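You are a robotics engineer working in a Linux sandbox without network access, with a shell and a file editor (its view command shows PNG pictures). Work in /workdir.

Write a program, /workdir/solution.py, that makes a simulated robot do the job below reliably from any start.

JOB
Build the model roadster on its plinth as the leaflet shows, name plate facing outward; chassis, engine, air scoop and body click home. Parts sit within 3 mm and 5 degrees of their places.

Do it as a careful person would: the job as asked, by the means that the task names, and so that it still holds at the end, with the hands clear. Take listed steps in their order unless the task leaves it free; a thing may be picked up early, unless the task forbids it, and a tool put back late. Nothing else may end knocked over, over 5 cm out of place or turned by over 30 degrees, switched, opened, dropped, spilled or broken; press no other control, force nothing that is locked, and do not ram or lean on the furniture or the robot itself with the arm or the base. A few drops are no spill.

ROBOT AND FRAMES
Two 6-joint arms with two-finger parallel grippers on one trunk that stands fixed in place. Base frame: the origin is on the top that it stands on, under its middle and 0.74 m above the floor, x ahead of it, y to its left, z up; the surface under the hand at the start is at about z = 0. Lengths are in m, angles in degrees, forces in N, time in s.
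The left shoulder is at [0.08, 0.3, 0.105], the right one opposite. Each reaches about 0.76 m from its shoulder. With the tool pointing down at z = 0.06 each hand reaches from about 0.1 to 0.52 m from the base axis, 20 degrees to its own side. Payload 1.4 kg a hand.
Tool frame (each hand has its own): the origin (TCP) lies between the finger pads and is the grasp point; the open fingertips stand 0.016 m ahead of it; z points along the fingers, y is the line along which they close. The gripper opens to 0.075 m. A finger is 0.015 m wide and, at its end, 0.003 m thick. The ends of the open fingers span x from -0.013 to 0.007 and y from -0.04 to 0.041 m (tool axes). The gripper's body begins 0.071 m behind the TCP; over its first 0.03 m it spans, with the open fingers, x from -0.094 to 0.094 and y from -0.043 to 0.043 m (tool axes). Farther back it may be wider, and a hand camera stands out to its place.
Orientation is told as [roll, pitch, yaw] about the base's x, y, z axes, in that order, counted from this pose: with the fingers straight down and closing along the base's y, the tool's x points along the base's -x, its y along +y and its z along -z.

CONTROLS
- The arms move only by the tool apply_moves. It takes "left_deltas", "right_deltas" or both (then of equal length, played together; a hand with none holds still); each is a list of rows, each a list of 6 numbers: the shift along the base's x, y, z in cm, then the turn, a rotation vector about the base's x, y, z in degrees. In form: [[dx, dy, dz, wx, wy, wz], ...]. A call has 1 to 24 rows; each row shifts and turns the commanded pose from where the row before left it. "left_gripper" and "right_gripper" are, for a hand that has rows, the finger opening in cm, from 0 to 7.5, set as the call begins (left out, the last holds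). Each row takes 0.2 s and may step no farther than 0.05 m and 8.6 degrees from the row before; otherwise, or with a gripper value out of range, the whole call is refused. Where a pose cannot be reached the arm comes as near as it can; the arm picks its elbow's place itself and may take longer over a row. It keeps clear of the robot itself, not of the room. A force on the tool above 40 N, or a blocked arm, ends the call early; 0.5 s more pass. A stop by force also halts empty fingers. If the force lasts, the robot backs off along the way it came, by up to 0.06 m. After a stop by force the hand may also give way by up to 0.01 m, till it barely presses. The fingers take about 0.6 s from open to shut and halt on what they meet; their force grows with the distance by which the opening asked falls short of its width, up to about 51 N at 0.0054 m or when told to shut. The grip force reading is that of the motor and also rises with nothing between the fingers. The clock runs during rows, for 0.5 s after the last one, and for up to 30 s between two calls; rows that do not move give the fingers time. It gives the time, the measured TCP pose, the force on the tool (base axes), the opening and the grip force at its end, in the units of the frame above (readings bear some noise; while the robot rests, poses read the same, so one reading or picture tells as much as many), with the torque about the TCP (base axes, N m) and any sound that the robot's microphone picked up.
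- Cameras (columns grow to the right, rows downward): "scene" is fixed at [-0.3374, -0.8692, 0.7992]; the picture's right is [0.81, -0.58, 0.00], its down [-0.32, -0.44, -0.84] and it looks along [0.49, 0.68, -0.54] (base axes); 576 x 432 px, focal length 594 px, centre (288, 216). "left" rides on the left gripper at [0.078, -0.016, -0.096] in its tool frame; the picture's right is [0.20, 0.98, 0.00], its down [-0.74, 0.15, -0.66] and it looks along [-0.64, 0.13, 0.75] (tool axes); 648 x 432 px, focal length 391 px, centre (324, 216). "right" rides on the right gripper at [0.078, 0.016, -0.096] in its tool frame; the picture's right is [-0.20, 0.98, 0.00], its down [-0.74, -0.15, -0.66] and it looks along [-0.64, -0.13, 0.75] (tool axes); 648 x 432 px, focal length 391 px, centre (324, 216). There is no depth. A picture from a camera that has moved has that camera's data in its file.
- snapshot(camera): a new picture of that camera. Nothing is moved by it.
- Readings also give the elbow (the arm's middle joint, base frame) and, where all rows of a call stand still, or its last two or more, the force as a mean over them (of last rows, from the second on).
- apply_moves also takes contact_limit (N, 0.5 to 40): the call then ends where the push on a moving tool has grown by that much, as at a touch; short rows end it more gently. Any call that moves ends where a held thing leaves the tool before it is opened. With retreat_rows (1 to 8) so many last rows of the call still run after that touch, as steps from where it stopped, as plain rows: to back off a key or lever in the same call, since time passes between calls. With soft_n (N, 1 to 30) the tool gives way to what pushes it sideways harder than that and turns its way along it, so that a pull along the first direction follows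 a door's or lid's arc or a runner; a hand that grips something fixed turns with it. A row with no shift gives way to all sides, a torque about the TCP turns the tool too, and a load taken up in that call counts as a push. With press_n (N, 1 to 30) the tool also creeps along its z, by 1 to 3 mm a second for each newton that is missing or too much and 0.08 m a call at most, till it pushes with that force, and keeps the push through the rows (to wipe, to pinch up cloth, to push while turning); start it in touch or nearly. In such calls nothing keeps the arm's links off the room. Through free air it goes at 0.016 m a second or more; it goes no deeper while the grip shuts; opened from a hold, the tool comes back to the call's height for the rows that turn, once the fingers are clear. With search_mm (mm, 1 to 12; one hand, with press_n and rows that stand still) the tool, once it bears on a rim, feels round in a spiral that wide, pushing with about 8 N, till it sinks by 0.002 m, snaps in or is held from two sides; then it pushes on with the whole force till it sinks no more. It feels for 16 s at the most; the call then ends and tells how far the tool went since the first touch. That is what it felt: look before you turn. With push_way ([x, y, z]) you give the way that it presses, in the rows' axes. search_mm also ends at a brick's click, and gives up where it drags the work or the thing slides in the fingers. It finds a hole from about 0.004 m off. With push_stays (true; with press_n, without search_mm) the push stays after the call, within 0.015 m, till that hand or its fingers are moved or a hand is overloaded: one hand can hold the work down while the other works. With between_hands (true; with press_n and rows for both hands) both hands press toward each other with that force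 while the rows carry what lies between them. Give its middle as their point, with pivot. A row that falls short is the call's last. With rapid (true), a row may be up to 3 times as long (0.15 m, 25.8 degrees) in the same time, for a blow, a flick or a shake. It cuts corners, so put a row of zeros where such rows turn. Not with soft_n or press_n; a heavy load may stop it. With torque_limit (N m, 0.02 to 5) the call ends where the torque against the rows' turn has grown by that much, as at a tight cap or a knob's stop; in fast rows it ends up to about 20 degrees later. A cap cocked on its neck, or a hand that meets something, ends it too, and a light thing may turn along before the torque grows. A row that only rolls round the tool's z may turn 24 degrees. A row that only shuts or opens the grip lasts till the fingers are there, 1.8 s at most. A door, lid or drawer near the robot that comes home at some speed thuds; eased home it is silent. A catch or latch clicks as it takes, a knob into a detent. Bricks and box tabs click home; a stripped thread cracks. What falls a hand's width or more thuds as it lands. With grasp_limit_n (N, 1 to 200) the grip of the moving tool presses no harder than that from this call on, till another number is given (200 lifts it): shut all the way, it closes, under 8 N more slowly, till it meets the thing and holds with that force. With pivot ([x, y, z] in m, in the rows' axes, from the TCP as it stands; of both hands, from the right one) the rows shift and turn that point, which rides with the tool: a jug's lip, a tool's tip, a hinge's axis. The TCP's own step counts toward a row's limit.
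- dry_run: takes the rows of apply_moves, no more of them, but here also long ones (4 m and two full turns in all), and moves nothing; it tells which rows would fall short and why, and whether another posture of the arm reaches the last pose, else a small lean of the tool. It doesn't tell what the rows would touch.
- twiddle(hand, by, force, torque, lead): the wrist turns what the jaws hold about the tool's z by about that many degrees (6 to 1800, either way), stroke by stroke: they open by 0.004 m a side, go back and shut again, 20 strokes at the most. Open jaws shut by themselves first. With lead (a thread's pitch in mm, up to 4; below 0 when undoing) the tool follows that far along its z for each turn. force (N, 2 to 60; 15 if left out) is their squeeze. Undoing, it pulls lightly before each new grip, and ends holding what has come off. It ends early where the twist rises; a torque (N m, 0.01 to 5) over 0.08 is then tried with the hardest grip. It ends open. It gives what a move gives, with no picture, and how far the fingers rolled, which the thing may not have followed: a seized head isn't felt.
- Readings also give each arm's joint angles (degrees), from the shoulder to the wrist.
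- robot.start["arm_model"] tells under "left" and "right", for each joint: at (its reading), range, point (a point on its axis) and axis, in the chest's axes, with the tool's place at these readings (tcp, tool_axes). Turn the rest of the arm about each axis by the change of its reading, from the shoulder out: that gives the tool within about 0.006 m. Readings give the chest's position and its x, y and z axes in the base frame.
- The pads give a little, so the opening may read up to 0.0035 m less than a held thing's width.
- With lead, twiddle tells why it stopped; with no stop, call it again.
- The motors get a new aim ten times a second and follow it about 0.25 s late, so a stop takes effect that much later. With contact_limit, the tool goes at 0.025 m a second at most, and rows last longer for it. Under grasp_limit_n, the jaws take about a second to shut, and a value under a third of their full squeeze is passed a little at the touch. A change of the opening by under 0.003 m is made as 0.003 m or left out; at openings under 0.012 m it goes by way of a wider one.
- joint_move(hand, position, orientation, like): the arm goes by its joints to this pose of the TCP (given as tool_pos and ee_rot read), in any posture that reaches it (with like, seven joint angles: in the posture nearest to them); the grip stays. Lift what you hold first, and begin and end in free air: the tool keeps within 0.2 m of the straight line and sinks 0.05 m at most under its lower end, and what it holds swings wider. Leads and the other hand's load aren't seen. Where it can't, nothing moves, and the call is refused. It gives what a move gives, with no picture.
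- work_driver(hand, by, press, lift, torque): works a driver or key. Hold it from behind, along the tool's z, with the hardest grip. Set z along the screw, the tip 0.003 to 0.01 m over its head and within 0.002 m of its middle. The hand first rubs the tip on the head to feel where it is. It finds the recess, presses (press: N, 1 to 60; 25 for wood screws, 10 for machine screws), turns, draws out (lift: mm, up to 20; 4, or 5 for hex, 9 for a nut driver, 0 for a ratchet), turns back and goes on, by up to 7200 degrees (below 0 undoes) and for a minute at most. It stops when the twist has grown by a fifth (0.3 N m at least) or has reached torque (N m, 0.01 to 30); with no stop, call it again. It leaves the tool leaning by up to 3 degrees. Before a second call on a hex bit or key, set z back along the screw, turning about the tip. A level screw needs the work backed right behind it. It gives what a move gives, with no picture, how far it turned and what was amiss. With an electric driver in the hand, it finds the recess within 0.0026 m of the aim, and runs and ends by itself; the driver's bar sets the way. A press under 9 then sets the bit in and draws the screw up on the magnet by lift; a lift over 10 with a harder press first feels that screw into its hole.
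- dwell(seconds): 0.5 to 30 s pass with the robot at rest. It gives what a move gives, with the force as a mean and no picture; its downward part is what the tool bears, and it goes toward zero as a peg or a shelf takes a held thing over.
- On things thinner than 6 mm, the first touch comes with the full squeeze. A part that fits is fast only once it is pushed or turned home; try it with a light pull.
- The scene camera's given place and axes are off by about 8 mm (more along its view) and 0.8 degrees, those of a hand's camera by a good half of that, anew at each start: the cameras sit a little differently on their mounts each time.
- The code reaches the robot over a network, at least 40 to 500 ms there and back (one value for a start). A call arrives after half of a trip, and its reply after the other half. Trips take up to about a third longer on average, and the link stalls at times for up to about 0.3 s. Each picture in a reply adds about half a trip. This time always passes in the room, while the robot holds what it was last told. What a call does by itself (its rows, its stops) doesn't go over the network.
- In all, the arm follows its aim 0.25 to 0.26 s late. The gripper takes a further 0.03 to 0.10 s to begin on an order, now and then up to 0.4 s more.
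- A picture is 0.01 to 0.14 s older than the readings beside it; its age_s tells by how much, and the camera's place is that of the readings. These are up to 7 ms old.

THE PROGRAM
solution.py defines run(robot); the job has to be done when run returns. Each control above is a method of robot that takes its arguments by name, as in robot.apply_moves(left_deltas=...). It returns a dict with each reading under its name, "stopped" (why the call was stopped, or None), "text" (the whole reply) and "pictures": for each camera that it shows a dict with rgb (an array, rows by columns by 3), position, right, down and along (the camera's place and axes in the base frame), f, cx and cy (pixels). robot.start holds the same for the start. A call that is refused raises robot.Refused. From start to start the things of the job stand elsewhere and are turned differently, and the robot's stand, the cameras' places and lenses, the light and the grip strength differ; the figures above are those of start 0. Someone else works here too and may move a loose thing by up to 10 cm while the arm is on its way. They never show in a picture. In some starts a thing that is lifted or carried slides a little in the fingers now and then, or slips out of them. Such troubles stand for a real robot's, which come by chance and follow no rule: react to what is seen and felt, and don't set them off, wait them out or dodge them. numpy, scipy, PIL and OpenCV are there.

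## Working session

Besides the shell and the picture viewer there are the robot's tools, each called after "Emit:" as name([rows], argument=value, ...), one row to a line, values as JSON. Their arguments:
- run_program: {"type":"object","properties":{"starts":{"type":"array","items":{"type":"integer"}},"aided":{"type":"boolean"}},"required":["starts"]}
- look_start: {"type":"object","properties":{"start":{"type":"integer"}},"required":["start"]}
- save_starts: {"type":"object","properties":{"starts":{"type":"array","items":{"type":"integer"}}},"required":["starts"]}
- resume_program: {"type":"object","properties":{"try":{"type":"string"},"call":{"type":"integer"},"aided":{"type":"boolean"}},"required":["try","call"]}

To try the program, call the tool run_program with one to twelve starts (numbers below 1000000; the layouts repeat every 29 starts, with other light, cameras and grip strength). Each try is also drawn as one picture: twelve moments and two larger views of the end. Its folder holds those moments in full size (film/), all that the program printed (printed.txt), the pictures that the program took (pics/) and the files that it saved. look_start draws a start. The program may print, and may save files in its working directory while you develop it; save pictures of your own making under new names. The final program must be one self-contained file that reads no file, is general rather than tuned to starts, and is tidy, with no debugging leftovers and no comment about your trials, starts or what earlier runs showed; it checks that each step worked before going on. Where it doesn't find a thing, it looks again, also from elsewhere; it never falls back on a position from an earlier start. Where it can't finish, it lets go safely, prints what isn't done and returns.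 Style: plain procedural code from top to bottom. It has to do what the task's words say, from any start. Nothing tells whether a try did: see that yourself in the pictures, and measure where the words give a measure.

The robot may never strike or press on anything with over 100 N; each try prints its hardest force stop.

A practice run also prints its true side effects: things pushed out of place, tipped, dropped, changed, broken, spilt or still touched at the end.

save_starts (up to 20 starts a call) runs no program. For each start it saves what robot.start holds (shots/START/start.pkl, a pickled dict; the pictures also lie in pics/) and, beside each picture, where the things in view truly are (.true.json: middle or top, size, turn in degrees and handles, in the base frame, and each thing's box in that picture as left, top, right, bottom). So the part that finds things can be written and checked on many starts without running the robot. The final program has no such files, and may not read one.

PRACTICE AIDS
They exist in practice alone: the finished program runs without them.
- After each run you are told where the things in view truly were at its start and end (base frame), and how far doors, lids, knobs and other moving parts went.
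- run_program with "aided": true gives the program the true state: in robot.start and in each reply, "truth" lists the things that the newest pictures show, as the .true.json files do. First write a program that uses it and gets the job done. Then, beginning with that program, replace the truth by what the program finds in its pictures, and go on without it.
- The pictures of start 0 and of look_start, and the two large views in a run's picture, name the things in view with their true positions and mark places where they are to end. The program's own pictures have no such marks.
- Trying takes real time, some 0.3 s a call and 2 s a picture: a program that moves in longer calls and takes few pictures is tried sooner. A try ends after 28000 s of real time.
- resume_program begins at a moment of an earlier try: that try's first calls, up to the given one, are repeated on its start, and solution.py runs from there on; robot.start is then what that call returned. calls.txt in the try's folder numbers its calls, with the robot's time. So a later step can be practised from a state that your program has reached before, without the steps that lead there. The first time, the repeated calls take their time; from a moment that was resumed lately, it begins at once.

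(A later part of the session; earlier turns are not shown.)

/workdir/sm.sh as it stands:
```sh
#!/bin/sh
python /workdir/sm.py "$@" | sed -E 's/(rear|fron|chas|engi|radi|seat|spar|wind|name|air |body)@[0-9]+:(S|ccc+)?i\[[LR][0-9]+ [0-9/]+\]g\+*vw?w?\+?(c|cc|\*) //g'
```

Emit:
run_program(starts=[134,133,117,130,138,140,128,141,116,118,121,126])

```text
start 134: the program ran to its end; ended at 2305 s after 948 calls; force stops 0; side effects: none; picture: runs/031_start134/film.png
truly, at the start (base frame, m): model plinth middle [0.364, 0.084, 0.019], turned -164.0 degrees; thin-tyred axle middle [0.386, 0.404, 0.022], turned 0.0 degrees; fat-tyred axle middle [0.384, 0.28, 0.025], turned 0.0 degrees; model radiator middle [0.511, 0.263, 0.006], turned 12.0 degrees; bucket seat middle [0.395, -0.098, 0.022], turned 26.0 degrees; bucket seat middle [0.473, -0.234, 0.022], turned 18.0 degrees; spare wheel middle [0.377, -0.276, 0.015], turned -78.0 degrees; model windscreen middle [0.424, -0.143, 0.02], turned -168.0 degrees; name plate middle [0.445, -0.246, 0.019], turned -78.0 degrees; model chassis middle [0.31, 0.336, 0.019], turned -90.0 degrees; model engine middle [0.495, 0.405, 0.016], turned -162.0 degrees; air scoop middle [0.262, 0.378, 0.008], turned 86.0 degrees; roadster body middle [0.291, -0.236, 0.023], turned -83.0 degrees; chassis parts board middle [0.38, 0.34, 0.005], turned -90.0 degrees; coach parts board middle [0.359, -0.213, 0.008], turned -78.0 degrees; flannel middle [0.326, 0.6, 0.016], its own corners [[0.442, 0.65, 0.001], [0.378, 0.567, 0.001], [0.248, 0.531, 0.001], [0.252, 0.681, 0.001]], 33% lying open
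truly, at the end (base frame, m): model plinth middle [0.364, 0.084, 0.019], turned -164.0 degrees; thin-tyred axle middle [0.302, 0.06, 0.03], turned 17.0 degrees; fat-tyred axle middle [0.422, 0.094, 0.033], turned -164.0 degrees; model radiator middle [0.289, 0.053, 0.057], turned -163.0 degrees; bucket seat middle [0.398, 0.074, 0.063], turned -166.0 degrees; bucket seat middle [0.392, 0.097, 0.063], turned -163.0 degrees; spare wheel middle [0.427, 0.095, 0.073], turned 29.0 degrees; model windscreen middle [0.362, 0.075, 0.073], turned -164.0 degrees; name plate middle [0.349, 0.14, 0.027], turned -163.0 degrees; model chassis middle [0.363, 0.076, 0.041], turned -163.0 degrees; model engine middle [0.317, 0.062, 0.053], turned -163.0 degrees; air scoop middle [0.319, 0.062, 0.067], turned -163.0 degrees; roadster body middle [0.395, 0.085, 0.059], turned -164.0 degrees; flannel middle [0.326, 0.6, 0.016], its own corners [[0.442, 0.65, 0.001], [0.378, 0.567, 0.001], [0.247, 0.531, 0.001], [0.252, 0.681, 0.001]], 33% lying open; chassis parts board middle [0.38, 0.34, 0.005], turned -90.0 degrees; orange t-shirt middle [0.115, -0.666, 0.026], its own corners (two of the hem, then the upper outer ends) [[0.026, -0.619, 0.002], [0.143, -0.737, 0.002], [0.162, -0.715, 0.016], [0.093, -0.592, 0.001]], the middle of its top edge [0.223, -0.73, 0.008], 20% lying open
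The roadster is built.

start 133: the program ran to its end; ended at 1592 s after 749 calls; force stops 0; side effects: none; picture: runs/031_start133/film.png
truly, at the start (base frame, m): model plinth middle [0.223, 0.097, 0.019], turned 171.0 degrees; thin-tyred axle middle [0.297, 0.414, 0.022], turned 98.0 degrees; fat-tyred axle middle [0.284, 0.28, 0.025], turned 0.0 degrees; model radiator middle [0.354, 0.227, 0.021], turned 157.0 degrees; bucket seat middle [0.332, -0.055, 0.016], turned -120.0 degrees; spare wheel middle [0.286, -0.259, 0.015], turned -91.0 degrees; name plate middle [0.359, -0.245, 0.019], turned -91.0 degrees; model chassis middle [0.21, 0.336, 0.019], turned -90.0 degrees; model engine middle [0.374, 0.356, 0.017], turned 19.0 degrees; air scoop middle [0.408, 0.295, 0.007], turned -119.0 degrees; roadster body middle [0.17, -0.085, 0.022], turned 157.0 degrees; chassis parts board middle [0.28, 0.34, 0.005], turned -90.0 degrees; coach parts board middle [0.282, -0.194, 0.008], turned -91.0 degrees; roadster leaflet middle [0.517, 0.058, 0.133], turned -91.0 degrees; flannel middle [0.226, 0.6, 0.016], its own corners [[0.342, 0.65, 0.001], [0.278, 0.567, 0.001], [0.148, 0.531, 0.001], [0.152, 0.681, 0.001]], 33% lying open
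truly, at the end (base frame, m): model plinth middle [0.223, 0.098, 0.019], turned 171.0 degrees; thin-tyred axle middle [0.157, 0.103, 0.03], turned -9.0 degrees; fat-tyred axle middle [0.278, 0.081, 0.033], turned 171.0 degrees; model radiator middle [0.142, 0.104, 0.057], turned 170.0 degrees; bucket seat middle [0.249, 0.074, 0.063], turned 171.0 degrees; bucket seat middle [0.253, 0.097, 0.063], turned 171.0 degrees; spare wheel middle [0.284, 0.08, 0.073], turned 36.0 degrees; model windscreen middle [0.216, 0.091, 0.073], turned 171.0 degrees; name plate middle [0.232, 0.156, 0.027], turned 170.0 degrees; model chassis middle [0.217, 0.091, 0.041], turned 170.0 degrees; model engine middle [0.171, 0.099, 0.053], turned 170.0 degrees; air scoop middle [0.172, 0.099, 0.067], turned 170.0 degrees; roadster body middle [0.251, 0.085, 0.059], turned 171.0 degrees; flannel middle [0.226, 0.6, 0.016], its own corners [[0.342, 0.65, 0.001], [0.278, 0.567, 0.001], [0.148, 0.531, 0.001], [0.152, 0.681, 0.001]], 33% lying open; chassis parts board middle [0.281, 0.34, 0.005], turned -90.0 degrees; coach parts board middle [0.281, -0.192, 0.008], turned -91.0 degrees
The roadster is built.

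start 117: the program ran to its end; ended at 1438 s after 751 calls; force stops 0; side effects: none; picture: runs/031_start117/film.png
truly, at the start (base frame, m): model plinth middle [0.222, 0.106, 0.019], turned -88.0 degrees; thin-tyred axle middle [0.246, 0.438, 0.022], turned -2.0 degrees; fat-tyred axle middle [0.241, 0.314, 0.025], turned -2.0 degrees; model radiator middle [0.337, 0.308, 0.021], turned 160.0 degrees; bucket seat middle [0.247, -0.047, 0.022], turned -79.0 degrees; bucket seat middle [0.373, -0.18, 0.014], turned 153.0 degrees; spare wheel middle [0.241, -0.206, 0.015], turned -90.0 degrees; model windscreen middle [0.313, -0.086, 0.02], turned -180.0 degrees; name plate middle [0.314, -0.191, 0.019], turned -90.0 degrees; model chassis middle [0.148, 0.432, 0.019], turned -90.0 degrees; model engine middle [0.319, 0.445, 0.017], turned -92.0 degrees; air scoop middle [0.335, 0.366, 0.014], turned 57.0 degrees; roadster body middle [0.13, -0.133, 0.023], turned 28.0 degrees; chassis parts board middle [0.238, 0.375, 0.005], turned -92.0 degrees; roadster leaflet middle [0.475, 0.122, 0.133], turned -90.0 degrees; coach parts board middle [0.235, -0.141, 0.008], turned -90.0 degrees
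truly, at the end (base frame, m): model plinth middle [0.223, 0.106, 0.019], turned -89.0 degrees; thin-tyred axle middle [0.23, 0.04, 0.03], turned -89.0 degrees; fat-tyred axle middle [0.23, 0.164, 0.033], turned 91.0 degrees; model radiator middle [0.232, 0.026, 0.057], turned -89.0 degrees; bucket seat middle [0.241, 0.136, 0.063], turned -89.0 degrees; bucket seat middle [0.218, 0.136, 0.063], turned -88.0 degrees; spare wheel middle [0.229, 0.17, 0.073], turned -124.0 degrees; model windscreen middle [0.23, 0.101, 0.073], turned -89.0 degrees; name plate middle [0.164, 0.105, 0.027], turned -88.0 degrees; model chassis middle [0.23, 0.103, 0.041], turned -89.0 degrees; model engine middle [0.231, 0.055, 0.053], turned -89.0 degrees; air scoop middle [0.231, 0.057, 0.067], turned -89.0 degrees; roadster body middle [0.23, 0.137, 0.059], turned -89.0 degrees; chassis parts board middle [0.238, 0.375, 0.005], turned -92.0 degrees; flannel middle [0.176, 0.65, 0.016], its own corners [[0.292, 0.7, 0.001], [0.228, 0.617, 0.001], [0.098, 0.581, 0.001], [0.102, 0.731, 0.001]], 33% lying open; coach parts board middle [0.237, -0.142, 0.008], turned -91.0 degrees
The roadster is built.

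start 130: the program ran to its end; ended at 1340 s after 636 calls; force stops 0; side effects: none; picture: runs/031_start130/film.png
truly, at the start (base frame, m): model plinth middle [0.335, 0.12, 0.019], turned -175.0 degrees; thin-tyred axle middle [0.336, 0.404, 0.022], turned 0.0 degrees; fat-tyred axle middle [0.334, 0.28, 0.025], turned 0.0 degrees; model radiator middle [0.38, 0.322, 0.021], turned -168.0 degrees; bucket seat middle [0.382, -0.049, 0.016], turned -39.0 degrees; bucket seat middle [0.375, -0.222, 0.022], turned 6.0 degrees; spare wheel middle [0.337, -0.265, 0.015], turned -86.0 degrees; model windscreen middle [0.401, -0.141, 0.02], turned -176.0 degrees; name plate middle [0.409, -0.245, 0.019], turned -86.0 degrees; model chassis middle [0.236, 0.365, 0.019], turned -100.0 degrees; model engine middle [0.408, 0.414, 0.017], turned -90.0 degrees; air scoop middle [0.417, 0.322, 0.014], turned -137.0 degrees; roadster body middle [0.23, -0.124, 0.023], turned 120.0 degrees; chassis parts board middle [0.33, 0.34, 0.005], turned -90.0 degrees; coach parts board middle [0.327, -0.201, 0.008], turned -86.0 degrees; roadster leaflet middle [0.569, 0.073, 0.133], turned -90.0 degrees
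truly, at the end (base frame, m): model plinth middle [0.335, 0.121, 0.019], turned -175.0 degrees; thin-tyred axle middle [0.27, 0.109, 0.03], turned 4.0 degrees; fat-tyred axle middle [0.393, 0.117, 0.033], turned -175.0 degrees; model radiator middle [0.255, 0.107, 0.057], turned -175.0 degrees; bucket seat middle [0.366, 0.104, 0.063], turned -176.0 degrees; bucket seat middle [0.364, 0.127, 0.063], turned -176.0 degrees; spare wheel middle [0.399, 0.118, 0.073], turned 150.0 degrees; model windscreen middle [0.331, 0.113, 0.073], turned -175.0 degrees; name plate middle [0.33, 0.179, 0.027], turned -175.0 degrees; model chassis middle [0.332, 0.113, 0.041], turned -175.0 degrees; model engine middle [0.285, 0.109, 0.053], turned -176.0 degrees; air scoop middle [0.286, 0.109, 0.067], turned -175.0 degrees; roadster body middle [0.366, 0.116, 0.059], turned -175.0 degrees; flannel middle [0.276, 0.6, 0.016], its own corners [[0.392, 0.65, 0.001], [0.328, 0.567, 0.001], [0.198, 0.531, 0.001], [0.202, 0.681, 0.001]], 33% lying open; chassis parts board middle [0.33, 0.34, 0.005], turned -90.0 degrees; orange t-shirt middle [0.065, -0.666, 0.026], its own corners (two of the hem, then the upper outer ends) [[-0.024, -0.619, 0.002], [0.093, -0.737, 0.002], [0.112, -0.715, 0.016], [0.043, -0.592, 0.001]], the middle of its top edge [0.173, -0.73, 0.008], 20% lying open
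The roadster is built.

start 138: the program ran to its end; ended at 3903 s after 1371 calls; force stops 0; side effects: none; picture: runs/031_start138/film.png
truly, at the start (base frame, m): model plinth middle [0.366, 0.079, 0.019], turned -98.0 degrees; thin-tyred axle middle [0.336, 0.404, 0.022], turned 0.0 degrees; fat-tyred axle middle [0.334, 0.28, 0.025], turned 0.0 degrees; model radiator middle [0.392, 0.372, 0.021], turned -87.0 degrees; bucket seat middle [0.345, -0.088, 0.022], turned -154.0 degrees; bucket seat middle [0.413, -0.33, 0.01], turned 0.0 degrees; spare wheel middle [0.335, -0.255, 0.015], turned -90.0 degrees; model windscreen middle [0.408, -0.135, 0.02], turned 180.0 degrees; name plate middle [0.408, -0.24, 0.019], turned -90.0 degrees; model chassis middle [0.26, 0.336, 0.019], turned -90.0 degrees; model engine middle [0.42, 0.29, 0.017], turned 45.0 degrees; air scoop middle [0.446, 0.233, 0.012], turned -116.0 degrees; roadster body middle [0.218, -0.159, 0.023], turned 52.0 degrees; chassis parts board middle [0.33, 0.34, 0.005], turned -90.0 degrees; coach parts board middle [0.33, -0.19, 0.008], turned -90.0 degrees; roadster leaflet middle [0.57, 0.07, 0.133], turned -90.0 degrees
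truly, at the end (base frame, m): model plinth middle [0.366, 0.078, 0.019], turned -98.0 degrees; thin-tyred axle middle [0.364, 0.012, 0.03], turned 82.0 degrees; fat-tyred axle middle [0.381, 0.135, 0.033], turned -98.0 degrees; model radiator middle [0.362, -0.003, 0.057], turned -97.0 degrees; bucket seat middle [0.388, 0.105, 0.063], turned -95.0 degrees; bucket seat middle [0.366, 0.108, 0.063], turned -98.0 degrees; spare wheel middle [0.382, 0.14, 0.073], turned 81.0 degrees; model windscreen middle [0.373, 0.072, 0.073], turned 82.0 degrees; name plate middle [0.308, 0.087, 0.027], turned -98.0 degrees; model chassis middle [0.373, 0.073, 0.041], turned -98.0 degrees; model engine middle [0.366, 0.026, 0.053], turned -97.0 degrees; air scoop middle [0.366, 0.028, 0.067], turned -98.0 degrees; roadster body middle [0.377, 0.107, 0.059], turned -98.0 degrees; chassis parts board middle [0.33, 0.34, 0.005], turned -90.0 degrees; orange t-shirt middle [0.065, -0.666, 0.026], its own corners (two of the hem, then the upper outer ends) [[-0.024, -0.619, 0.002], [0.093, -0.737, 0.002], [0.112, -0.715, 0.016], [0.043, -0.592, 0.001]], the middle of its top edge [0.173, -0.73, 0.008], 20% lying open; flannel middle [0.276, 0.6, 0.016], its own corners [[0.392, 0.65, 0.001], [0.328, 0.567, 0.001], [0.197, 0.53, 0.001], [0.202, 0.681, 0.001]], 33% lying open

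start 140: the program ran to its end; ended at 1055 s after 542 calls; force stops 0; side effects: none; picture: runs/031_start140/film.png
truly, at the start (base frame, m): model plinth middle [0.276, 0.031, 0.019], turned -90.0 degrees; thin-tyred axle middle [0.321, 0.367, 0.022], turned 2.0 degrees; fat-tyred axle middle [0.352, 0.225, 0.025], turned 173.0 degrees; model radiator middle [0.399, 0.231, 0.021], turned -178.0 degrees; bucket seat middle [0.361, -0.139, 0.022], turned -65.0 degrees; bucket seat middle [0.281, -0.305, 0.022], turned -120.0 degrees; spare wheel middle [0.344, -0.309, 0.015], turned -93.0 degrees; model windscreen middle [0.423, -0.193, 0.02], turned 177.0 degrees; name plate middle [0.418, -0.298, 0.019], turned -93.0 degrees; model chassis middle [0.248, 0.296, 0.019], turned -88.0 degrees; model engine middle [0.391, 0.351, 0.017], turned -105.0 degrees; air scoop middle [0.439, 0.194, 0.012], turned -51.0 degrees; roadster body middle [0.242, -0.175, 0.023], turned -170.0 degrees; chassis parts board middle [0.318, 0.303, 0.005], turned -88.0 degrees; coach parts board middle [0.343, -0.244, 0.008], turned -93.0 degrees; flannel middle [0.276, 0.55, 0.016], its own corners [[0.392, 0.6, 0.001], [0.328, 0.517, 0.001], [0.198, 0.481, 0.001], [0.202, 0.631, 0.001]], 33% lying open
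truly, at the end (base frame, m): model plinth middle [0.276, 0.031, 0.019], turned -90.0 degrees; thin-tyred axle middle [0.282, -0.035, 0.03], turned 90.0 degrees; fat-tyred axle middle [0.283, 0.088, 0.033], turned 90.0 degrees; model radiator middle [0.283, -0.051, 0.057], turned -90.0 degrees; bucket seat middle [0.295, 0.06, 0.063], turned -89.0 degrees; bucket seat middle [0.272, 0.06, 0.063], turned -90.0 degrees; spare wheel middle [0.283, 0.094, 0.073], turned -76.0 degrees; model windscreen middle [0.283, 0.025, 0.073], turned 90.0 degrees; name plate middle [0.217, 0.031, 0.027], turned -90.0 degrees; model chassis middle [0.283, 0.027, 0.041], turned -90.0 degrees; model engine middle [0.283, -0.021, 0.053], turned -90.0 degrees; air scoop middle [0.283, -0.019, 0.067], turned -90.0 degrees; roadster body middle [0.283, 0.061, 0.059], turned -90.0 degrees; flannel middle [0.276, 0.55, 0.016], its own corners [[0.392, 0.6, 0.001], [0.328, 0.517, 0.001], [0.197, 0.48, 0.001], [0.202, 0.631, 0.001]], 33% lying open; chassis parts board middle [0.318, 0.303, 0.005], turned -88.0 degrees; coach parts board middle [0.34, -0.243, 0.008], turned -93.0 degrees
The roadster is built.

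start 128: the program ran to its end; ended at 1418 s after 672 calls; force stops 0; side effects: none; picture: runs/031_start128/film.png
truly, at the start (base frame, m): model plinth middle [0.316, 0.032, 0.019], turned 174.0 degrees; thin-tyred axle middle [0.341, 0.353, 0.022], turned -2.0 degrees; fat-tyred axle middle [0.335, 0.229, 0.025], turned -2.0 degrees; model radiator middle [0.249, 0.19, 0.021], turned -137.0 degrees; bucket seat middle [0.335, -0.161, 0.022], turned -90.0 degrees; bucket seat middle [0.423, -0.133, 0.022], turned -178.0 degrees; spare wheel middle [0.335, -0.305, 0.015], turned -90.0 degrees; model windscreen middle [0.408, -0.185, 0.02], turned 180.0 degrees; name plate middle [0.408, -0.29, 0.019], turned -90.0 degrees; model chassis middle [0.259, 0.33, 0.019], turned 71.0 degrees; model engine middle [0.401, 0.331, 0.017], turned -125.0 degrees; air scoop middle [0.46, 0.251, 0.007], turned 87.0 degrees; roadster body middle [0.246, -0.242, 0.023], turned 167.0 degrees; chassis parts board middle [0.333, 0.29, 0.005], turned -92.0 degrees; coach parts board middle [0.33, -0.24, 0.008], turned -90.0 degrees; flannel middle [0.276, 0.55, 0.016], its own corners [[0.392, 0.6, 0.001], [0.328, 0.517, 0.001], [0.198, 0.481, 0.001], [0.202, 0.631, 0.001]], 33% lying open
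truly, at the end (base frame, m): model plinth middle [0.315, 0.03, 0.019], turned 175.0 degrees; thin-tyred axle middle [0.249, 0.03, 0.03], turned -5.0 degrees; fat-tyred axle middle [0.372, 0.018, 0.033], turned 175.0 degrees; model radiator middle [0.234, 0.03, 0.057], turned 175.0 degrees; bucket seat middle [0.345, 0.032, 0.063], turned 175.0 degrees; bucket seat middle [0.343, 0.009, 0.063], turned 172.0 degrees; spare wheel middle [0.377, 0.017, 0.073], turned 178.0 degrees; model windscreen middle [0.309, 0.023, 0.073], turned -4.0 degrees; name plate middle [0.32, 0.089, 0.027], turned 175.0 degrees; model chassis middle [0.31, 0.023, 0.041], turned 175.0 degrees; model engine middle [0.263, 0.027, 0.053], turned 174.0 degrees; air scoop middle [0.265, 0.027, 0.067], turned 175.0 degrees; roadster body middle [0.344, 0.02, 0.059], turned 175.0 degrees; flannel middle [0.276, 0.55, 0.016], its own corners [[0.392, 0.6, 0.001], [0.328, 0.517, 0.001], [0.198, 0.481, 0.001], [0.202, 0.631, 0.001]], 33% lying open; chassis parts board middle [0.334, 0.29, 0.005], turned -92.0 degrees; coach parts board middle [0.33, -0.24, 0.008], turned -90.0 degrees
The roadster is built.

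start 141: the program ran to its end; ended at 1598 s after 686 calls; force stops 0; side effects: none; picture: runs/031_start141/film.png
truly, at the start (base frame, m): model plinth middle [0.349, -0.031, 0.019], turned 13.0 degrees; thin-tyred axle middle [0.386, 0.304, 0.022], turned 0.0 degrees; fat-tyred axle middle [0.384, 0.18, 0.025], turned 0.0 degrees; model radiator middle [0.479, 0.201, 0.021], turned -82.0 degrees; bucket seat middle [0.384, -0.171, 0.022], turned 95.0 degrees; bucket seat middle [0.331, -0.401, 0.019], turned -99.0 degrees; spare wheel middle [0.381, -0.346, 0.015], turned -91.0 degrees; model windscreen middle [0.457, -0.228, 0.02], turned 179.0 degrees; name plate middle [0.454, -0.333, 0.019], turned -91.0 degrees; model chassis middle [0.26, 0.262, 0.018], turned -121.0 degrees; model engine middle [0.473, 0.293, 0.017], turned -46.0 degrees; air scoop middle [0.502, 0.147, 0.007], turned -71.0 degrees; roadster body middle [0.284, -0.302, 0.023], turned 17.0 degrees; coach parts board middle [0.377, -0.281, 0.008], turned -91.0 degrees; chassis parts board middle [0.38, 0.24, 0.005], turned -90.0 degrees; flannel middle [0.326, 0.5, 0.016], its own corners [[0.442, 0.55, 0.001], [0.378, 0.467, 0.001], [0.248, 0.431, 0.001], [0.252, 0.581, 0.001]], 33% lying open
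truly, at the end (base frame, m): model plinth middle [0.349, -0.031, 0.019], turned 13.0 degrees; thin-tyred axle middle [0.411, -0.008, 0.03], turned 13.0 degrees; fat-tyred axle middle [0.291, -0.037, 0.033], turned 13.0 degrees; model radiator middle [0.426, -0.006, 0.057], turned 15.0 degrees; bucket seat middle [0.316, -0.019, 0.063], turned 10.0 degrees; bucket seat middle [0.321, -0.041, 0.063], turned 14.0 degrees; spare wheel middle [0.285, -0.038, 0.073], turned -109.0 degrees; model windscreen middle [0.352, -0.022, 0.073], turned 13.0 degrees; name plate middle [0.362, -0.088, 0.027], turned 13.0 degrees; model chassis middle [0.351, -0.023, 0.041], turned 13.0 degrees; model engine middle [0.397, -0.012, 0.053], turned 13.0 degrees; air scoop middle [0.396, -0.012, 0.067], turned 13.0 degrees; roadster body middle [0.318, -0.03, 0.059], turned 13.0 degrees; flannel middle [0.326, 0.5, 0.016], its own corners [[0.442, 0.55, 0.001], [0.378, 0.467, 0.001], [0.248, 0.431, 0.001], [0.252, 0.581, 0.001]], 33% lying open; coach parts board middle [0.377, -0.281, 0.008], turned -91.0 degrees; chassis parts board middle [0.379, 0.241, 0.005], turned -90.0 degrees
The roadster is built.

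start 116: the program ran to its end; ended at 1345 s after 685 calls; force stops 0; side effects: none; picture: runs/031_start116/film.png
truly, at the start (base frame, m): model plinth middle [0.239, 0.018, 0.019], turned -114.0 degrees; thin-tyred axle middle [0.39, 0.371, 0.022], turned 114.0 degrees; fat-tyred axle middle [0.258, 0.206, 0.025], turned -101.0 degrees; model radiator middle [0.402, 0.144, 0.015], turned -93.0 degrees; bucket seat middle [0.39, 0.035, 0.016], turned -85.0 degrees; bucket seat middle [0.353, -0.25, 0.022], turned 96.0 degrees; spare wheel middle [0.317, -0.322, 0.015], turned -86.0 degrees; model windscreen middle [0.382, -0.197, 0.02], turned -176.0 degrees; name plate middle [0.388, -0.302, 0.019], turned -86.0 degrees; model chassis middle [0.226, 0.349, 0.019], turned 58.0 degrees; model engine middle [0.422, 0.233, 0.017], turned 173.0 degrees; air scoop middle [0.381, 0.289, 0.014], turned -132.0 degrees; roadster body middle [0.224, -0.238, 0.023], turned -169.0 degrees; chassis parts board middle [0.33, 0.29, 0.005], turned -90.0 degrees; coach parts board middle [0.308, -0.257, 0.008], turned -86.0 degrees; flannel middle [0.276, 0.55, 0.016], its own corners [[0.392, 0.6, 0.001], [0.328, 0.517, 0.001], [0.198, 0.481, 0.001], [0.202, 0.631, 0.001]], 33% lying open
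truly, at the end (base frame, m): model plinth middle [0.239, 0.018, 0.019], turned -114.0 degrees; thin-tyred axle middle [0.22, -0.045, 0.03], turned 66.0 degrees; fat-tyred axle middle [0.268, 0.069, 0.033], turned -114.0 degrees; model radiator middle [0.212, -0.059, 0.057], turned -115.0 degrees; bucket seat middle [0.269, 0.037, 0.063], turned -114.0 degrees; bucket seat middle [0.247, 0.047, 0.063], turned -115.0 degrees; spare wheel middle [0.272, 0.072, 0.073], turned -128.0 degrees; model windscreen middle [0.244, 0.01, 0.073], turned 66.0 degrees; name plate middle [0.185, 0.042, 0.027], turned -114.0 degrees; model chassis middle [0.244, 0.011, 0.041], turned -114.0 degrees; model engine middle [0.225, -0.032, 0.053], turned -114.0 degrees; air scoop middle [0.225, -0.031, 0.067], turned -113.0 degrees; roadster body middle [0.258, 0.042, 0.059], turned -114.0 degrees; flannel middle [0.276, 0.55, 0.016], its own corners [[0.392, 0.6, 0.001], [0.328, 0.517, 0.001], [0.198, 0.481, 0.001], [0.202, 0.631, 0.001]], 33% lying open; chassis parts board middle [0.33, 0.29, 0.005], turned -90.0 degrees; coach parts board middle [0.306, -0.257, 0.008], turned -87.0 degrees
The roadster is built.

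start 118: the program ran to its end; ended at 1372 s after 675 calls; force stops 0; side effects: none; picture: runs/031_start118/film.png
truly, at the start (base frame, m): model plinth middle [0.253, 0.077, 0.019], turned 24.0 degrees; thin-tyred axle middle [0.336, 0.404, 0.022], turned 0.0 degrees; fat-tyred axle middle [0.383, 0.259, 0.025], turned -176.0 degrees; model radiator middle [0.448, 0.213, 0.015], turned -179.0 degrees; bucket seat middle [0.235, -0.055, 0.014], turned -47.0 degrees; bucket seat middle [0.31, -0.143, 0.022], turned -41.0 degrees; spare wheel middle [0.297, -0.249, 0.015], turned -80.0 degrees; model windscreen middle [0.347, -0.117, 0.02], turned -170.0 degrees; name plate middle [0.366, -0.221, 0.019], turned -80.0 degrees; model chassis middle [0.222, 0.337, 0.019], turned -69.0 degrees; model engine middle [0.425, 0.427, 0.017], turned 158.0 degrees; air scoop middle [0.388, 0.357, 0.014], turned 42.0 degrees; roadster body middle [0.229, -0.244, 0.023], turned -86.0 degrees; chassis parts board middle [0.33, 0.34, 0.005], turned -90.0 degrees; coach parts board middle [0.281, -0.186, 0.008], turned -80.0 degrees; roadster leaflet middle [0.569, 0.088, 0.133], turned -91.0 degrees
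truly, at the end (base frame, m): model plinth middle [0.253, 0.077, 0.019], turned 24.0 degrees; thin-tyred axle middle [0.311, 0.11, 0.03], turned 24.0 degrees; fat-tyred axle middle [0.197, 0.06, 0.033], turned 24.0 degrees; model radiator middle [0.324, 0.117, 0.057], turned 25.0 degrees; bucket seat middle [0.228, 0.061, 0.063], turned 24.0 degrees; bucket seat middle [0.218, 0.082, 0.063], turned 25.0 degrees; spare wheel middle [0.192, 0.058, 0.073], turned -170.0 degrees; model windscreen middle [0.254, 0.086, 0.073], turned -155.0 degrees; name plate middle [0.277, 0.023, 0.027], turned 25.0 degrees; model chassis middle [0.253, 0.085, 0.041], turned 24.0 degrees; model engine middle [0.296, 0.105, 0.053], turned 25.0 degrees; air scoop middle [0.295, 0.104, 0.067], turned 25.0 degrees; roadster body middle [0.222, 0.071, 0.059], turned 24.0 degrees; flannel middle [0.276, 0.6, 0.016], its own corners [[0.392, 0.65, 0.001], [0.328, 0.567, 0.001], [0.198, 0.531, 0.001], [0.202, 0.681, 0.001]], 33% lying open; chassis parts board middle [0.33, 0.339, 0.005], turned -90.0 degrees; orange t-shirt middle [0.065, -0.666, 0.026], its own corners (two of the hem, then the upper outer ends) [[-0.024, -0.619, 0.002], [0.093, -0.737, 0.002], [0.112, -0.715, 0.016], [0.043, -0.592, 0.001]], the middle of its top edge [0.173, -0.73, 0.008], 20% lying open
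The roadster is built.

start 121: the program ran to its end; ended at 1544 s after 697 calls; force stops 0; side effects: none; picture: runs/031_start121/film.png
truly, at the start (base frame, m): model plinth middle [0.274, 0.076, 0.019], turned -89.0 degrees; thin-tyred axle middle [0.336, 0.404, 0.022], turned 0.0 degrees; fat-tyred axle middle [0.314, 0.278, 0.026], turned -147.0 degrees; model radiator middle [0.289, 0.407, 0.021], turned -170.0 degrees; bucket seat middle [0.35, -0.069, 0.02], turned -76.0 degrees; bucket seat middle [0.449, -0.099, 0.02], turned -33.0 degrees; model windscreen middle [0.408, -0.135, 0.02], turned -180.0 degrees; name plate middle [0.408, -0.24, 0.019], turned -90.0 degrees; model chassis middle [0.211, 0.327, 0.017], turned 81.0 degrees; model engine middle [0.452, 0.396, 0.015], turned 17.0 degrees; air scoop middle [0.408, 0.34, 0.014], turned -90.0 degrees; roadster body middle [0.227, -0.115, 0.023], turned -4.0 degrees; chassis parts board middle [0.33, 0.34, 0.005], turned -90.0 degrees; coach parts board middle [0.33, -0.19, 0.008], turned -90.0 degrees; roadster leaflet middle [0.57, 0.07, 0.133], turned -90.0 degrees; flannel middle [0.276, 0.6, 0.016], its own corners [[0.392, 0.65, 0.001], [0.328, 0.567, 0.001], [0.198, 0.531, 0.001], [0.202, 0.681, 0.001]], 33% lying open
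truly, at the end (base frame, m): model plinth middle [0.279, 0.074, 0.019], turned -87.0 degrees; thin-tyred axle middle [0.288, 0.008, 0.03], turned -87.0 degrees; fat-tyred axle middle [0.283, 0.132, 0.033], turned -87.0 degrees; model radiator middle [0.29, -0.007, 0.057], turned -87.0 degrees; bucket seat middle [0.296, 0.104, 0.063], turned -86.0 degrees; bucket seat middle [0.274, 0.103, 0.063], turned -88.0 degrees; spare wheel middle [0.283, 0.137, 0.073], turned 1.0 degrees; model windscreen middle [0.287, 0.069, 0.073], turned 93.0 degrees; name plate middle [0.22, 0.07, 0.027], turned -87.0 degrees; model chassis middle [0.286, 0.07, 0.041], turned -87.0 degrees; model engine middle [0.289, 0.023, 0.053], turned -87.0 degrees; air scoop middle [0.289, 0.024, 0.067], turned -87.0 degrees; roadster body middle [0.285, 0.104, 0.059], turned -87.0 degrees; flannel middle [0.276, 0.6, 0.016], its own corners [[0.392, 0.65, 0.001], [0.328, 0.567, 0.001], [0.197, 0.53, 0.001], [0.202, 0.681, 0.001]], 33% lying open; chassis parts board middle [0.33, 0.34, 0.005], turned -90.0 degrees; orange t-shirt middle [0.065, -0.666, 0.026], its own corners (two of the hem, then the upper outer ends) [[-0.024, -0.619, 0.002], [0.093, -0.737, 0.002], [0.112, -0.715, 0.016], [0.043, -0.592, 0.001]], the middle of its top edge [0.173, -0.73, 0.008], 20% lying open
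The roadster is built.

start 126: the program ran to its end; ended at 1398 s after 705 calls; force stops 0; side effects: none; picture: runs/031_start126/film.png
truly, at the start (base frame, m): model plinth middle [0.307, 0.066, 0.019], turned 3.0 degrees; thin-tyred axle middle [0.386, 0.404, 0.022], turned 0.0 degrees; fat-tyred axle middle [0.384, 0.28, 0.025], turned 0.0 degrees; model radiator middle [0.485, 0.242, 0.021], turned -25.0 degrees; bucket seat middle [0.385, -0.053, 0.014], turned -125.0 degrees; bucket seat middle [0.29, -0.287, 0.022], turned 172.0 degrees; spare wheel middle [0.384, -0.256, 0.015], turned -91.0 degrees; model windscreen middle [0.459, -0.137, 0.02], turned 179.0 degrees; name plate middle [0.457, -0.242, 0.019], turned -91.0 degrees; model chassis middle [0.26, 0.273, 0.018], turned 153.0 degrees; model engine middle [0.484, 0.356, 0.017], turned 75.0 degrees; air scoop middle [0.317, 0.394, 0.014], turned 105.0 degrees; roadster body middle [0.271, -0.146, 0.023], turned 125.0 degrees; chassis parts board middle [0.38, 0.34, 0.005], turned -90.0 degrees; coach parts board middle [0.38, -0.191, 0.008], turned -91.0 degrees; roadster leaflet middle [0.621, 0.053, 0.133], turned -90.0 degrees
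truly, at the end (base frame, m): model plinth middle [0.307, 0.067, 0.019], turned 3.0 degrees; thin-tyred axle middle [0.372, 0.079, 0.03], turned 3.0 degrees; fat-tyred axle middle [0.249, 0.072, 0.033], turned -177.0 degrees; model radiator middle [0.387, 0.078, 0.057], turned 3.0 degrees; bucket seat middle [0.276, 0.084, 0.063], turned 1.0 degrees; bucket seat middle [0.277, 0.061, 0.063], turned 3.0 degrees; spare wheel middle [0.243, 0.07, 0.073], turned -31.0 degrees; model windscreen middle [0.311, 0.074, 0.073], turned -177.0 degrees; name plate middle [0.31, 0.008, 0.027], turned 3.0 degrees; model chassis middle [0.31, 0.074, 0.041], turned 3.0 degrees; model engine middle [0.358, 0.077, 0.053], turned 4.0 degrees; air scoop middle [0.356, 0.077, 0.067], turned 4.0 degrees; roadster body middle [0.276, 0.072, 0.059], turned 3.0 degrees; flannel middle [0.326, 0.6, 0.016], its own corners [[0.442, 0.65, 0.001], [0.378, 0.567, 0.001], [0.248, 0.531, 0.001], [0.252, 0.681, 0.001]], 33% lying open; chassis parts board middle [0.379, 0.339, 0.005], turned -90.0 degrees; orange t-shirt middle [0.115, -0.666, 0.026], its own corners (two of the hem, then the upper outer ends) [[0.026, -0.619, 0.002], [0.143, -0.737, 0.002], [0.162, -0.715, 0.016], [0.093, -0.592, 0.001]], the middle of its top edge [0.223, -0.73, 0.008], 20% lying open
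The roadster is built.
```

```bash
cd /workdir; ./sm.sh 031 | cut -c1-1200
```

```text
031_start116 rear@84:Si[L6 0/0]gvccc radi@250:i[L30 7/7]gvwwwvc air @358:i[L22 7/7]gvr+vwr+vwr+vwww+vww* seat@485:i[R~7 0/0]gi[L7 14/14]gvcc cccccc END 684c 147p 291s
031_start117 chas@216:i[L~50 8/7]gi[L50 0/0]i[L50 0/0]gv* seat@548:i[R~20 0/0]gi[L~20 7/7]gi[L~10 52/37]gi[L7 44/45]gvwc cccccc END 750c 157p 549s
031_start118 chas@172:i[L50 0/0]gv*w seat@360:i[L~20 0/0]gi[R7 14/14]gvcc seat@425:i[L~20 52/37]gi[L7 0/0]gvcc name@658:i[R4 6/0]g++vwww+vwww+vww+c ccccccc END 674c 151p 296s
031_start121 chas@164:i[L50 9/7]gv*w body@498:ccci[L58 7/7]gSccci[L58 29/22]gvw*r wind@683:cccccccc<OFF windscreen>i[R4 16/22]g++vwww+c cccccc END 696c 175p 335s
031_start126 chas@199:i[L~50 4/7]gi[L50 0/0]gv* seat@419:i[R~20 0/0]gi[L~20 52/37]gi[L7 0/0]gvwcc seat@506:i[R7 15/14]gvwwwvwww+vwww+vwcc cccccc END 704c 160p 328s
031_start128 air @329:i[L~15 0/0]gi[R22 29/59]gvwi[L14 10/7]gv* seat@462:iSi[L7 37/37]gvc spar@556:i[R30 7/7]gvwwwc ccccccc END 671c 165p 283s
031_start130 radi@226:ii[L30 0/1]gvc seat@333:i[R~7 7/7]gi[L7 15/15]gvcc seat@407:i[R~7 0/0]gi[L7 22/22]gvc spar@519:i[R~30 0/0]gi[L30 7/7]gvc ccccccc END 635c 153p 275s
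031_start133 air @347:i[L~22 15/15]gi[L22 37/52]gv+i[L14 0/0]gvw* seat@515:i[R~20 37/37]gi[L~20 52/37]gi[R7 15/15]gvc name@732:i[R~4 0/0]g+v+i[R54 15/14]gvwc cccccc END 748c 165p 362s
031_start134 engi@203:ii[L36 9/22]gv* radi@449:ii[L~30 3/0]gii[R30 29/59]gSi[R30 29/60]gvwwwSi[R30 29/60]gvcc air @623:iSi[none]Si[L~22 9/0]i[L~22 8/7]gi[L14 0/0]gv* seat@737:i[R~20 0/0]gi[L7 22/22]gvwcc wind@883:i[R48 18/22]gvwww+vw+cc ccccccc END 947c 248p 488s
031_start138 chas@154:i[L50 0/0]gv*w engi@201:ii[L36 7/7]gv* air @305:i[L22 30/52]gvwww+vw+v* seat@425:i[R~7 37/52]gi[L7 22/22]gvc body@618:cccci[L58 5/7]gScccci[R~58 6/0]gcccci[L58 7/7]gvw*r spar@682:i[R~30 0/0]gi[L30 0/0]gvc wind@807:i[R48 20/22]gvSi[R4 28/30]g++vww+c radi@896:<OFF radiator><OFF seat><OFF seat><OFF spare wheel><OFF name plate><OFF windscreen>{862 'left hand would fall short: row 3, 4, 5, 9, 10, 11, 12 }Si ii[none]Siii[none]Sii[none]Sii[none]Siii[none]Sii[none]Sii[none]Sii[L~20 2/62]ii[none]Sii[none]CAPPED END 1370c 401p 1263s
031_start140 cccccccc END 541c 132p 215s
031_start141 air @380:i[L~22 15/15]gi[R22 37/52]gvi[L~22 50/37]gi[R~22 42/23]gi[R14 15/15]gv*r seat@477:i[R7 25/22]gvwww+vcc cccccccc END 685c 159p 483s
```

```bash
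cd /workdir/runs/031_start138; awk '/PLAN windscreen right final width 48/,0' log.txt | cut -c1-230 | head -110
```

```text
[692 290s] PLAN windscreen right final width 48 tilt 20 22
[696 291s]   refit windscreen #151 0.53 [ 1.  -0.9  0.  -0.2 -0.7  0.3]
[704 291s]   gripped 47.0 of 48.0 [ 0.6 -0.2  1.2 -0.   0.2 -0.1]
[707 292s]   load #152 0.67 [ 0.3  0.   0.   0.2 -5.8 -0.3]
[710 293s]   load #153 0.71 [-0.   0.  -0.   0.  -1.6  0. ]
[710 293s]   refit coach board #154 0.68 [ 1.  -1.   0.1 -0.2  0.   0. ]
[711 293s]   hover [0.3 0.  9.4 0.  0.3 0.1]
[713 293s]   down 3 0 [ 1.5  0.1 -0.9  0.1 -0.  -0.3] 47.0
[714 293s]   down 6 0 [ 1.3 -0.  -1.3  0.   0.  -0.3] 47.0
[715 293s]   down 1 0 [ 1.7  0.5 -0.5  0.1 -0.1 -0.2] 47.0
[754 316s] survey [('chass', 322, 342), ('coach', 328, -189), ('plint', 361, 80), ('leafl', 568, 73), ('name ', 406, -238), ('winds', 406, -132)]
[764 322s] inspect windscreen #155 [ 406. -132.   19.] yaw -179 up [-0.02, 0.03, 1.0] [(1.42, 0), (1.14, 178), (0.9, 6), (0.87, 2)] 2.0
[764 323s] PLAN windscreen right final width 4 tilt 28 30
[766 323s]   refit windscreen #156 0.66 [-0.2 -0.8  0.   0.2 -0.3 -1. ]
[772 323s]   gripped 3.2 of 3.8 [-0.6 -0.5 -0.4  0.  -0.1 -0.1]
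[780 326s]   refit plinth #157 0.67 [ 0.9 -0.6 -1.5 -0.1  0.4 -0.2]
[782 328s]   refit plinth #158 0.7 [-1.1 -0.9  1.   0.5 -0.1 -0.1]
[782 330s]   load2 #159 0.65 [-0.9  0.2 -0.4  0.2 -1.4  0.1]
[785 332s]   refit plinth #160 0.67 [ 1.   0.1  0.2  0.  -0.2 -0.1]
[787 334s]   refit plinth #161 0.67 [-2.1 -1.   0.7  0.5  0.1 -0.1]
[787 336s]   load2 #162 0.67 [-0.  -0.   0.2  0.1 -0.3 -0. ]
[790 336s]   hover [ 1.1  1.9 16.   0.4 -0.3 -0. ]
[792 336s]   down 3 0 [ 1.   1.7  9.1  0.2 -0.2  0.1] 3.2
[793 336s]   down 3 5 [-0.5 -0.   7.9  0.1  0.1 -0.2] 3.2
[794 337s]   down 2 7 [-0.4 -0.1  2.6 -0.6  0.5 -0.1] 3.2
[795 337s]   down 6 0 [-0.7 -0.1 -0.7 -0.1  0.2  0.1] 3.2
[796 337s]   down 1 0 [-0.1 -0.1  0.2 -0.   0.   0.1] 3.2
[797 338s]   refit plinth #163 0.64 [-0.1 -0.1 -0.1  0.1 -0.1  0.2]
[799 341s]   refit plinth #164 0.69 [-2.4  0.8  1.9  0.3  0.2 -0.1]
[799 343s]   load2 #165 0.64 [ 0.8  0.1 -0.2 -0.2  0.9  0.1]
[800 343s]   down 6 0 [-1.5  0.3 -1.3  0.3  0.7 -0.1] 3.2
[801 343s]   down 1 0 [-0.6  0.1 -0.7  0.2  0.4 -0.1] 3.2
[807 345s]   refit plinth #166 0.68 [-0.9  0.3  0.1 -0.1  0.3 -0.1]
[807 345s]   check #167 [0.82, 0.61, 0.74, 0.79, 0.43, 0.5] [-0.4  0.2 -0.3 -0.3 -0.2  0.4]
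[807 345s] DONE windscreen
[813 350s] inspect name plate #168 [ 406. -238.   21.] yaw -89 up [-0.0, 0.01, 1.0] [(1.6, 0), (1.28, 179), (1.28, 179), (1.16, 179)] 2.5
[813 350s] PLAN name plate right final width 4 tilt 15 14
[815 351s]   refit name plate #169 0.71 [ 0.1 -0.9 -0.1 -0.1  0.3  0. ]
[820 351s]   gripped 3.0 of 4.0 [ 0.5  0.8 -0.1 -0.6  0.1  0.4]
[826 353s]   refit plinth #170 0.6 [ 1.  -0.1 -0.1  0.4  0.   0.4]
[829 358s]   refit plinth #171 0.67 [ 0.   2.1  0.6  0.1 -0.6 -0.3]
[829 358s]   load2 #172 0.81 [ 0.8  0.2  0.6 -0.5  0.   0.1]
[832 360s]   refit plinth #173 0.58 [-0.7  1.3 -0.3  0.3 -0.1 -0.1]
[834 362s]   refit plinth #174 0.66 [ 0.8  1.3  1.  -0.2 -0.8  0.1]
[834 363s]   load2 #175 0.79 [-0.7 -0.   0.4 -0.2 -0.6 -0.2]
[837 363s]   hover [-0.2  0.2 11.4 -0.1 -0.1  0. ]
[839 363s]   down 3 0 [ 0.6  1.3  7.9 -0.1 -0.   0. ] 3.0
[840 363s]   down 3 5 [-0.2 -1.7  0.9 -0.9  0.2 -0.1] 3.0
[841 363s]   down 6 0 [-0.7 -1.6 -0.4 -0.3 -0.1 -0. ] 3.0
[842 363s]   down 1 0 [-0.1 -1.4  0.8 -0.1  0.   0. ] 3.0
[843 365s]   refit plinth #176 0.55 [ 0.1 -0.  -0.3 -0.1  0.3  0.3]
[845 367s]   refit plinth #177 0.7 [ 0.3  1.3  1.5 -0.1 -1.1  0. ]
[845 368s]   load2 #178 0.69 [-0.4  0.  -0.5 -0.1 -0.6  0. ]
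[846 368s]   down 6 0 [-0.5 -0.8  0.2 -0.2  0.3 -0.1] 3.0
[847 368s]   down 1 0 [-0.2 -0.4  1.3  0.   0.2 -0.1] 3.0
[852 372s]   refit plinth #179 0.57 [-0.  -0.6  0.3 -0.2  0.  -0.2]
[852 372s]   check #180 [0.76, 0.7, 0.53, 0.45, 0.76, 0.73] [-0.  -0.2  1.2 -0.2  0.1 -0.4]
[852 372s] DONE name plate
[852 382s] OFF radiator
[852 387s] OFF seat
[852 391s] OFF seat
[852 396s] OFF spare wheel
[852 406s] OFF name plate
[852 415s] OFF windscreen
[862 435s]    !! ['left hand would fall short: row 3, 4, 5, 9, 10, 11, 12 (row 3: the arm would meet the other arm; short by 0.03 m and 4.0 degrees; no clear posture reaches the last pose from here; it does with the tool turned by
[889 457s] survey [('chass', 323, 342), ('coach', 328, -189), ('plint', 361, 80), ('leafl', 568, 73), ('radia', 355, -2), ('name ', 301, 88), ('spare', 314, 122), ('seat', 380, 115), ('seat', 364, 104), ('winds', 306, 99)]
[896 464s] inspect radiator #181 [360.  -3.  56.] yaw -97 up [0.01, -0.01, 1.0] [(1.16, 0), (0.91, 179), (0.74, 18), (0.74, 179)] 2.2
[896 464s] DONE radiator
[904 473s] inspect seat #182 [386. 109.  59.] yaw 68 up [0.1, 0.24, -0.97] [(0.54, 0), (0.5, 164), (0.49, 178), (0.47, 173)] 1.6
[910 484s] inspect seat #183 [387. 109.  54.] yaw 80 up [0.38, 0.27, -0.89] [(0.51, 0), (0.48, 17), (0.45, 16), (0.4, 179)] 1.9
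[910 531s] PLAN seat none
[945 553s] survey [('chass', 322, 342), ('coach', 327, -189), ('plint', 361, 80), ('leafl', 568, 73), ('name ', 302, 88), ('spare', 74, 314), ('seat', 370, 120), ('seat', 373, 100), ('winds', 362, 71)]
[954 562s] inspect seat #184 [381.  73. 109.] yaw 36 up [1.0, -0.02, 0.02] [(0.24, 0), (0.15, 6), (0.11, 86), (0.11, 177)] 1.6
[962 573s] inspect seat #185 [357. 105.  82.] yaw 178 up [1.0, -0.06, -0.02] [(0.43, 0), (0.42, 12), (0.41, 167), (0.4, 102)] 1.8
[968 591s] inspect seat #186 [375. 112.  67.] yaw 13 up [-0.58, -0.31, -0.75] [(0.57, 0), (0.48, 178), (0.48, 158), (0.46, 21)] 2.5
[968 608s] PLAN seat none
[1002 637s] survey [('chass', 323, 342), ('coach', 328, -189), ('plint', 361, 80), ('leafl', 568, 73), ('name ', 304, 88), ('spare', 375, 143), ('seat', 365, 113), ('seat', 377, 110), ('winds', 361, 79)]
[1011 649s] inspect seat #187 [380. 108.  81.] yaw 4 up [1.0, 0.02, -0.09] [(0.35, 0), (0.23, 76), (0.21, 129), (0.21, 119)] 1.3
[1021 666s] inspect seat #188 [381. 108.  80.] yaw 9 up [0.99, 0.03, -0.1] [(0.43, 0), (0.37, 78), (0.34, 91), (0.34, 132)] 2.4
[1021 718s] PLAN seat none
[1058 745s] survey [('chass', 322, 342), ('coach', 328, -189), ('plint', 361, 80), ('leafl', 568, 73), ('name ', 304, 88), ('spare', 80, 322), ('seat', 367, 116), ('seat', 377, 117), ('winds', 346, 140)]
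[1067 759s] inspect seat #189 [367. 103.  70.] yaw 68 up [-0.58, 0.79, 0.17] [(0.52, 0), (0.47, 16), (0.44, 179), (0.43, 27)] 1.9
[1077 779s] inspect seat #190 [369. 108.  65.] yaw -114 up [0.59, -0.79, 0.18] [(0.43, 0), (0.41, 178), (0.32, 98), (0.32, 163)] 1.3
[1077 843s] PLAN seat none
[1116 864s] survey [('chass', 323, 341), ('coach', 328, -189), ('plint', 361, 80), ('leafl', 568, 73), ('name ', 303, 87), ('spare', 376, 143), ('seat', 371, 122), ('seat', 366, 105), ('winds', 368, 74)]
[1125 874s] inspect seat #191 [371.  87.  74.] yaw 175 up [-0.74, -0.05, -0.67] [(0.29, 0), (0.25, 147), (0.21, 136), (0.21, 134)] 1.4
[1133 888s] inspect seat #192 [382. 110.  63.] yaw 61 up [0.04, 0.02, -1.0] [(0.43, 0), (0.36, 177), (0.24, 92), (0.24, 169)] 1.5
[1141 908s] inspect seat #193 [379. 113.  58.] yaw 69 up [0.64, -0.4, -0.66] [(0.53, 0), (0.53, 55), (0.5, 24), (0.48, 11)] 1.8
[1141 953s] PLAN seat none
[1179 971s] survey [('chass', 322, 341), ('coach', 328, -189), ('plint', 361, 80), ('leafl', 568, 73), ('name ', 303, 87), ('spare', 376, 143), ('seat', 372, 123), ('seat', 361, 106), ('winds', 367, 74)]
[1188 980s] inspect seat #194 [390.  76. 114.] yaw 150 up [-0.08, 0.01, 1.0] [(0.33, 0), (0.26, 12), (0.24, 93), (0.23, 172)] 1.3
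[1196 988s] inspect seat #195 [384. 102.  67.] yaw 4 up [1.0, 0.04, 0.01] [(0.6, 0), (0.33, 18), (0.25, 155), (0.24, 9)] 2.2
[1196 1051s] PLAN seat none
[1234 1075s] survey [('chass', 322, 341), ('coach', 328, -189), ('plint', 361, 80), ('leafl', 568, 73), ('name ', 303, 88), ('spare', 376, 142), ('seat', 372, 115), ('seat', 357, 100), ('winds', 363, 71)]
[1245 1083s] inspect seat #196 [381. 113.  83.] yaw -8 up [0.03, -0.04, 1.0] [(0.56, 0), (0.37, 156), (0.37, 178), (0.34, 8)] 1.7
[1252 1092s] inspect seat #197 [381. 113.  60.] yaw -9 up [0.03, 0.01, -1.0] [(0.65, 0), (0.64, 179), (0.57, 150), (0.51, 145)] 2.4
[1252 1098s] PLAN seat none
[1286 1117s] survey [('chass', 322, 342), ('coach', 328, -189), ('plint', 361, 80), ('leafl', 568, 73), ('name ', 220, 546), ('spare', 376, 146), ('seat', 365, 110), ('seat', 360, 98), ('winds', 367, 72)]
[1295 1126s] inspect seat #198 [361.  92.  80.] yaw 81 up [-0.04, 1.0, -0.04] [(0.36, 0), (0.35, 179), (0.27, 144), (0.27, 4)] 1.4
[1301 1139s] inspect seat #199 [375. 113.  74.] yaw 164 up [-0.74, -0.02, -0.68] [(0.45, 0), (0.4, 5), (0.36, 16), (0.35, 19)] 2.7
[1301 1143s] PLAN seat left ('lay-by', (array([ 296., -326.,   18.]), 'yaw', -136, 'up', [-0.84, -0.52, 0.18])) width 20 tilt 2 62
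[1303 1143s]   refit seat #200 0.44 [ 1.6  0.8  0.  -0.1  0.1 -0.2]
[1313 1151s] inspect seat #201 [384.  95.  82.] yaw -124 up [1.0, -0.03, -0.05] [(0.41, 0), (0.34, 4), (0.34, 89), (0.33, 173)] 1.9
[1320 1159s] inspect seat #202 [385. 103.  67.] yaw 83 up [0.97, 0.0, 0.22] [(0.53, 0), (0.47, 14), (0.46, 6), (0.35, 72)] 2.4
[1320 1203s] PLAN seat none
[1357 1225s] survey [('chass', 322, 341), ('coach', 328, -189), ('plint', 361, 80), ('leafl', 568, 73), ('name ', 303, 87), ('spare', 375, 138), ('seat', 362, 114), ('seat', 379, 111), ('winds', 367, 73)]
[1366 1237s] inspect seat #203 [380. 130.  69.] yaw 139 up [-0.89, -0.26, -0.38] [(0.35, 0), (0.32, 158), (0.26, 119), (0.24, 160)] 1.1
[1366 1249s] inspect seat #204 [381. 129.  69.] yaw 141 up [-0.9, -0.24, -0.36] [(0.36, 0), (0.29, 177), (0.27, 113), (0.27, 162)] 1.1
[1366 1262s] PLAN seat none
[1370 1263s] CAPPED
```

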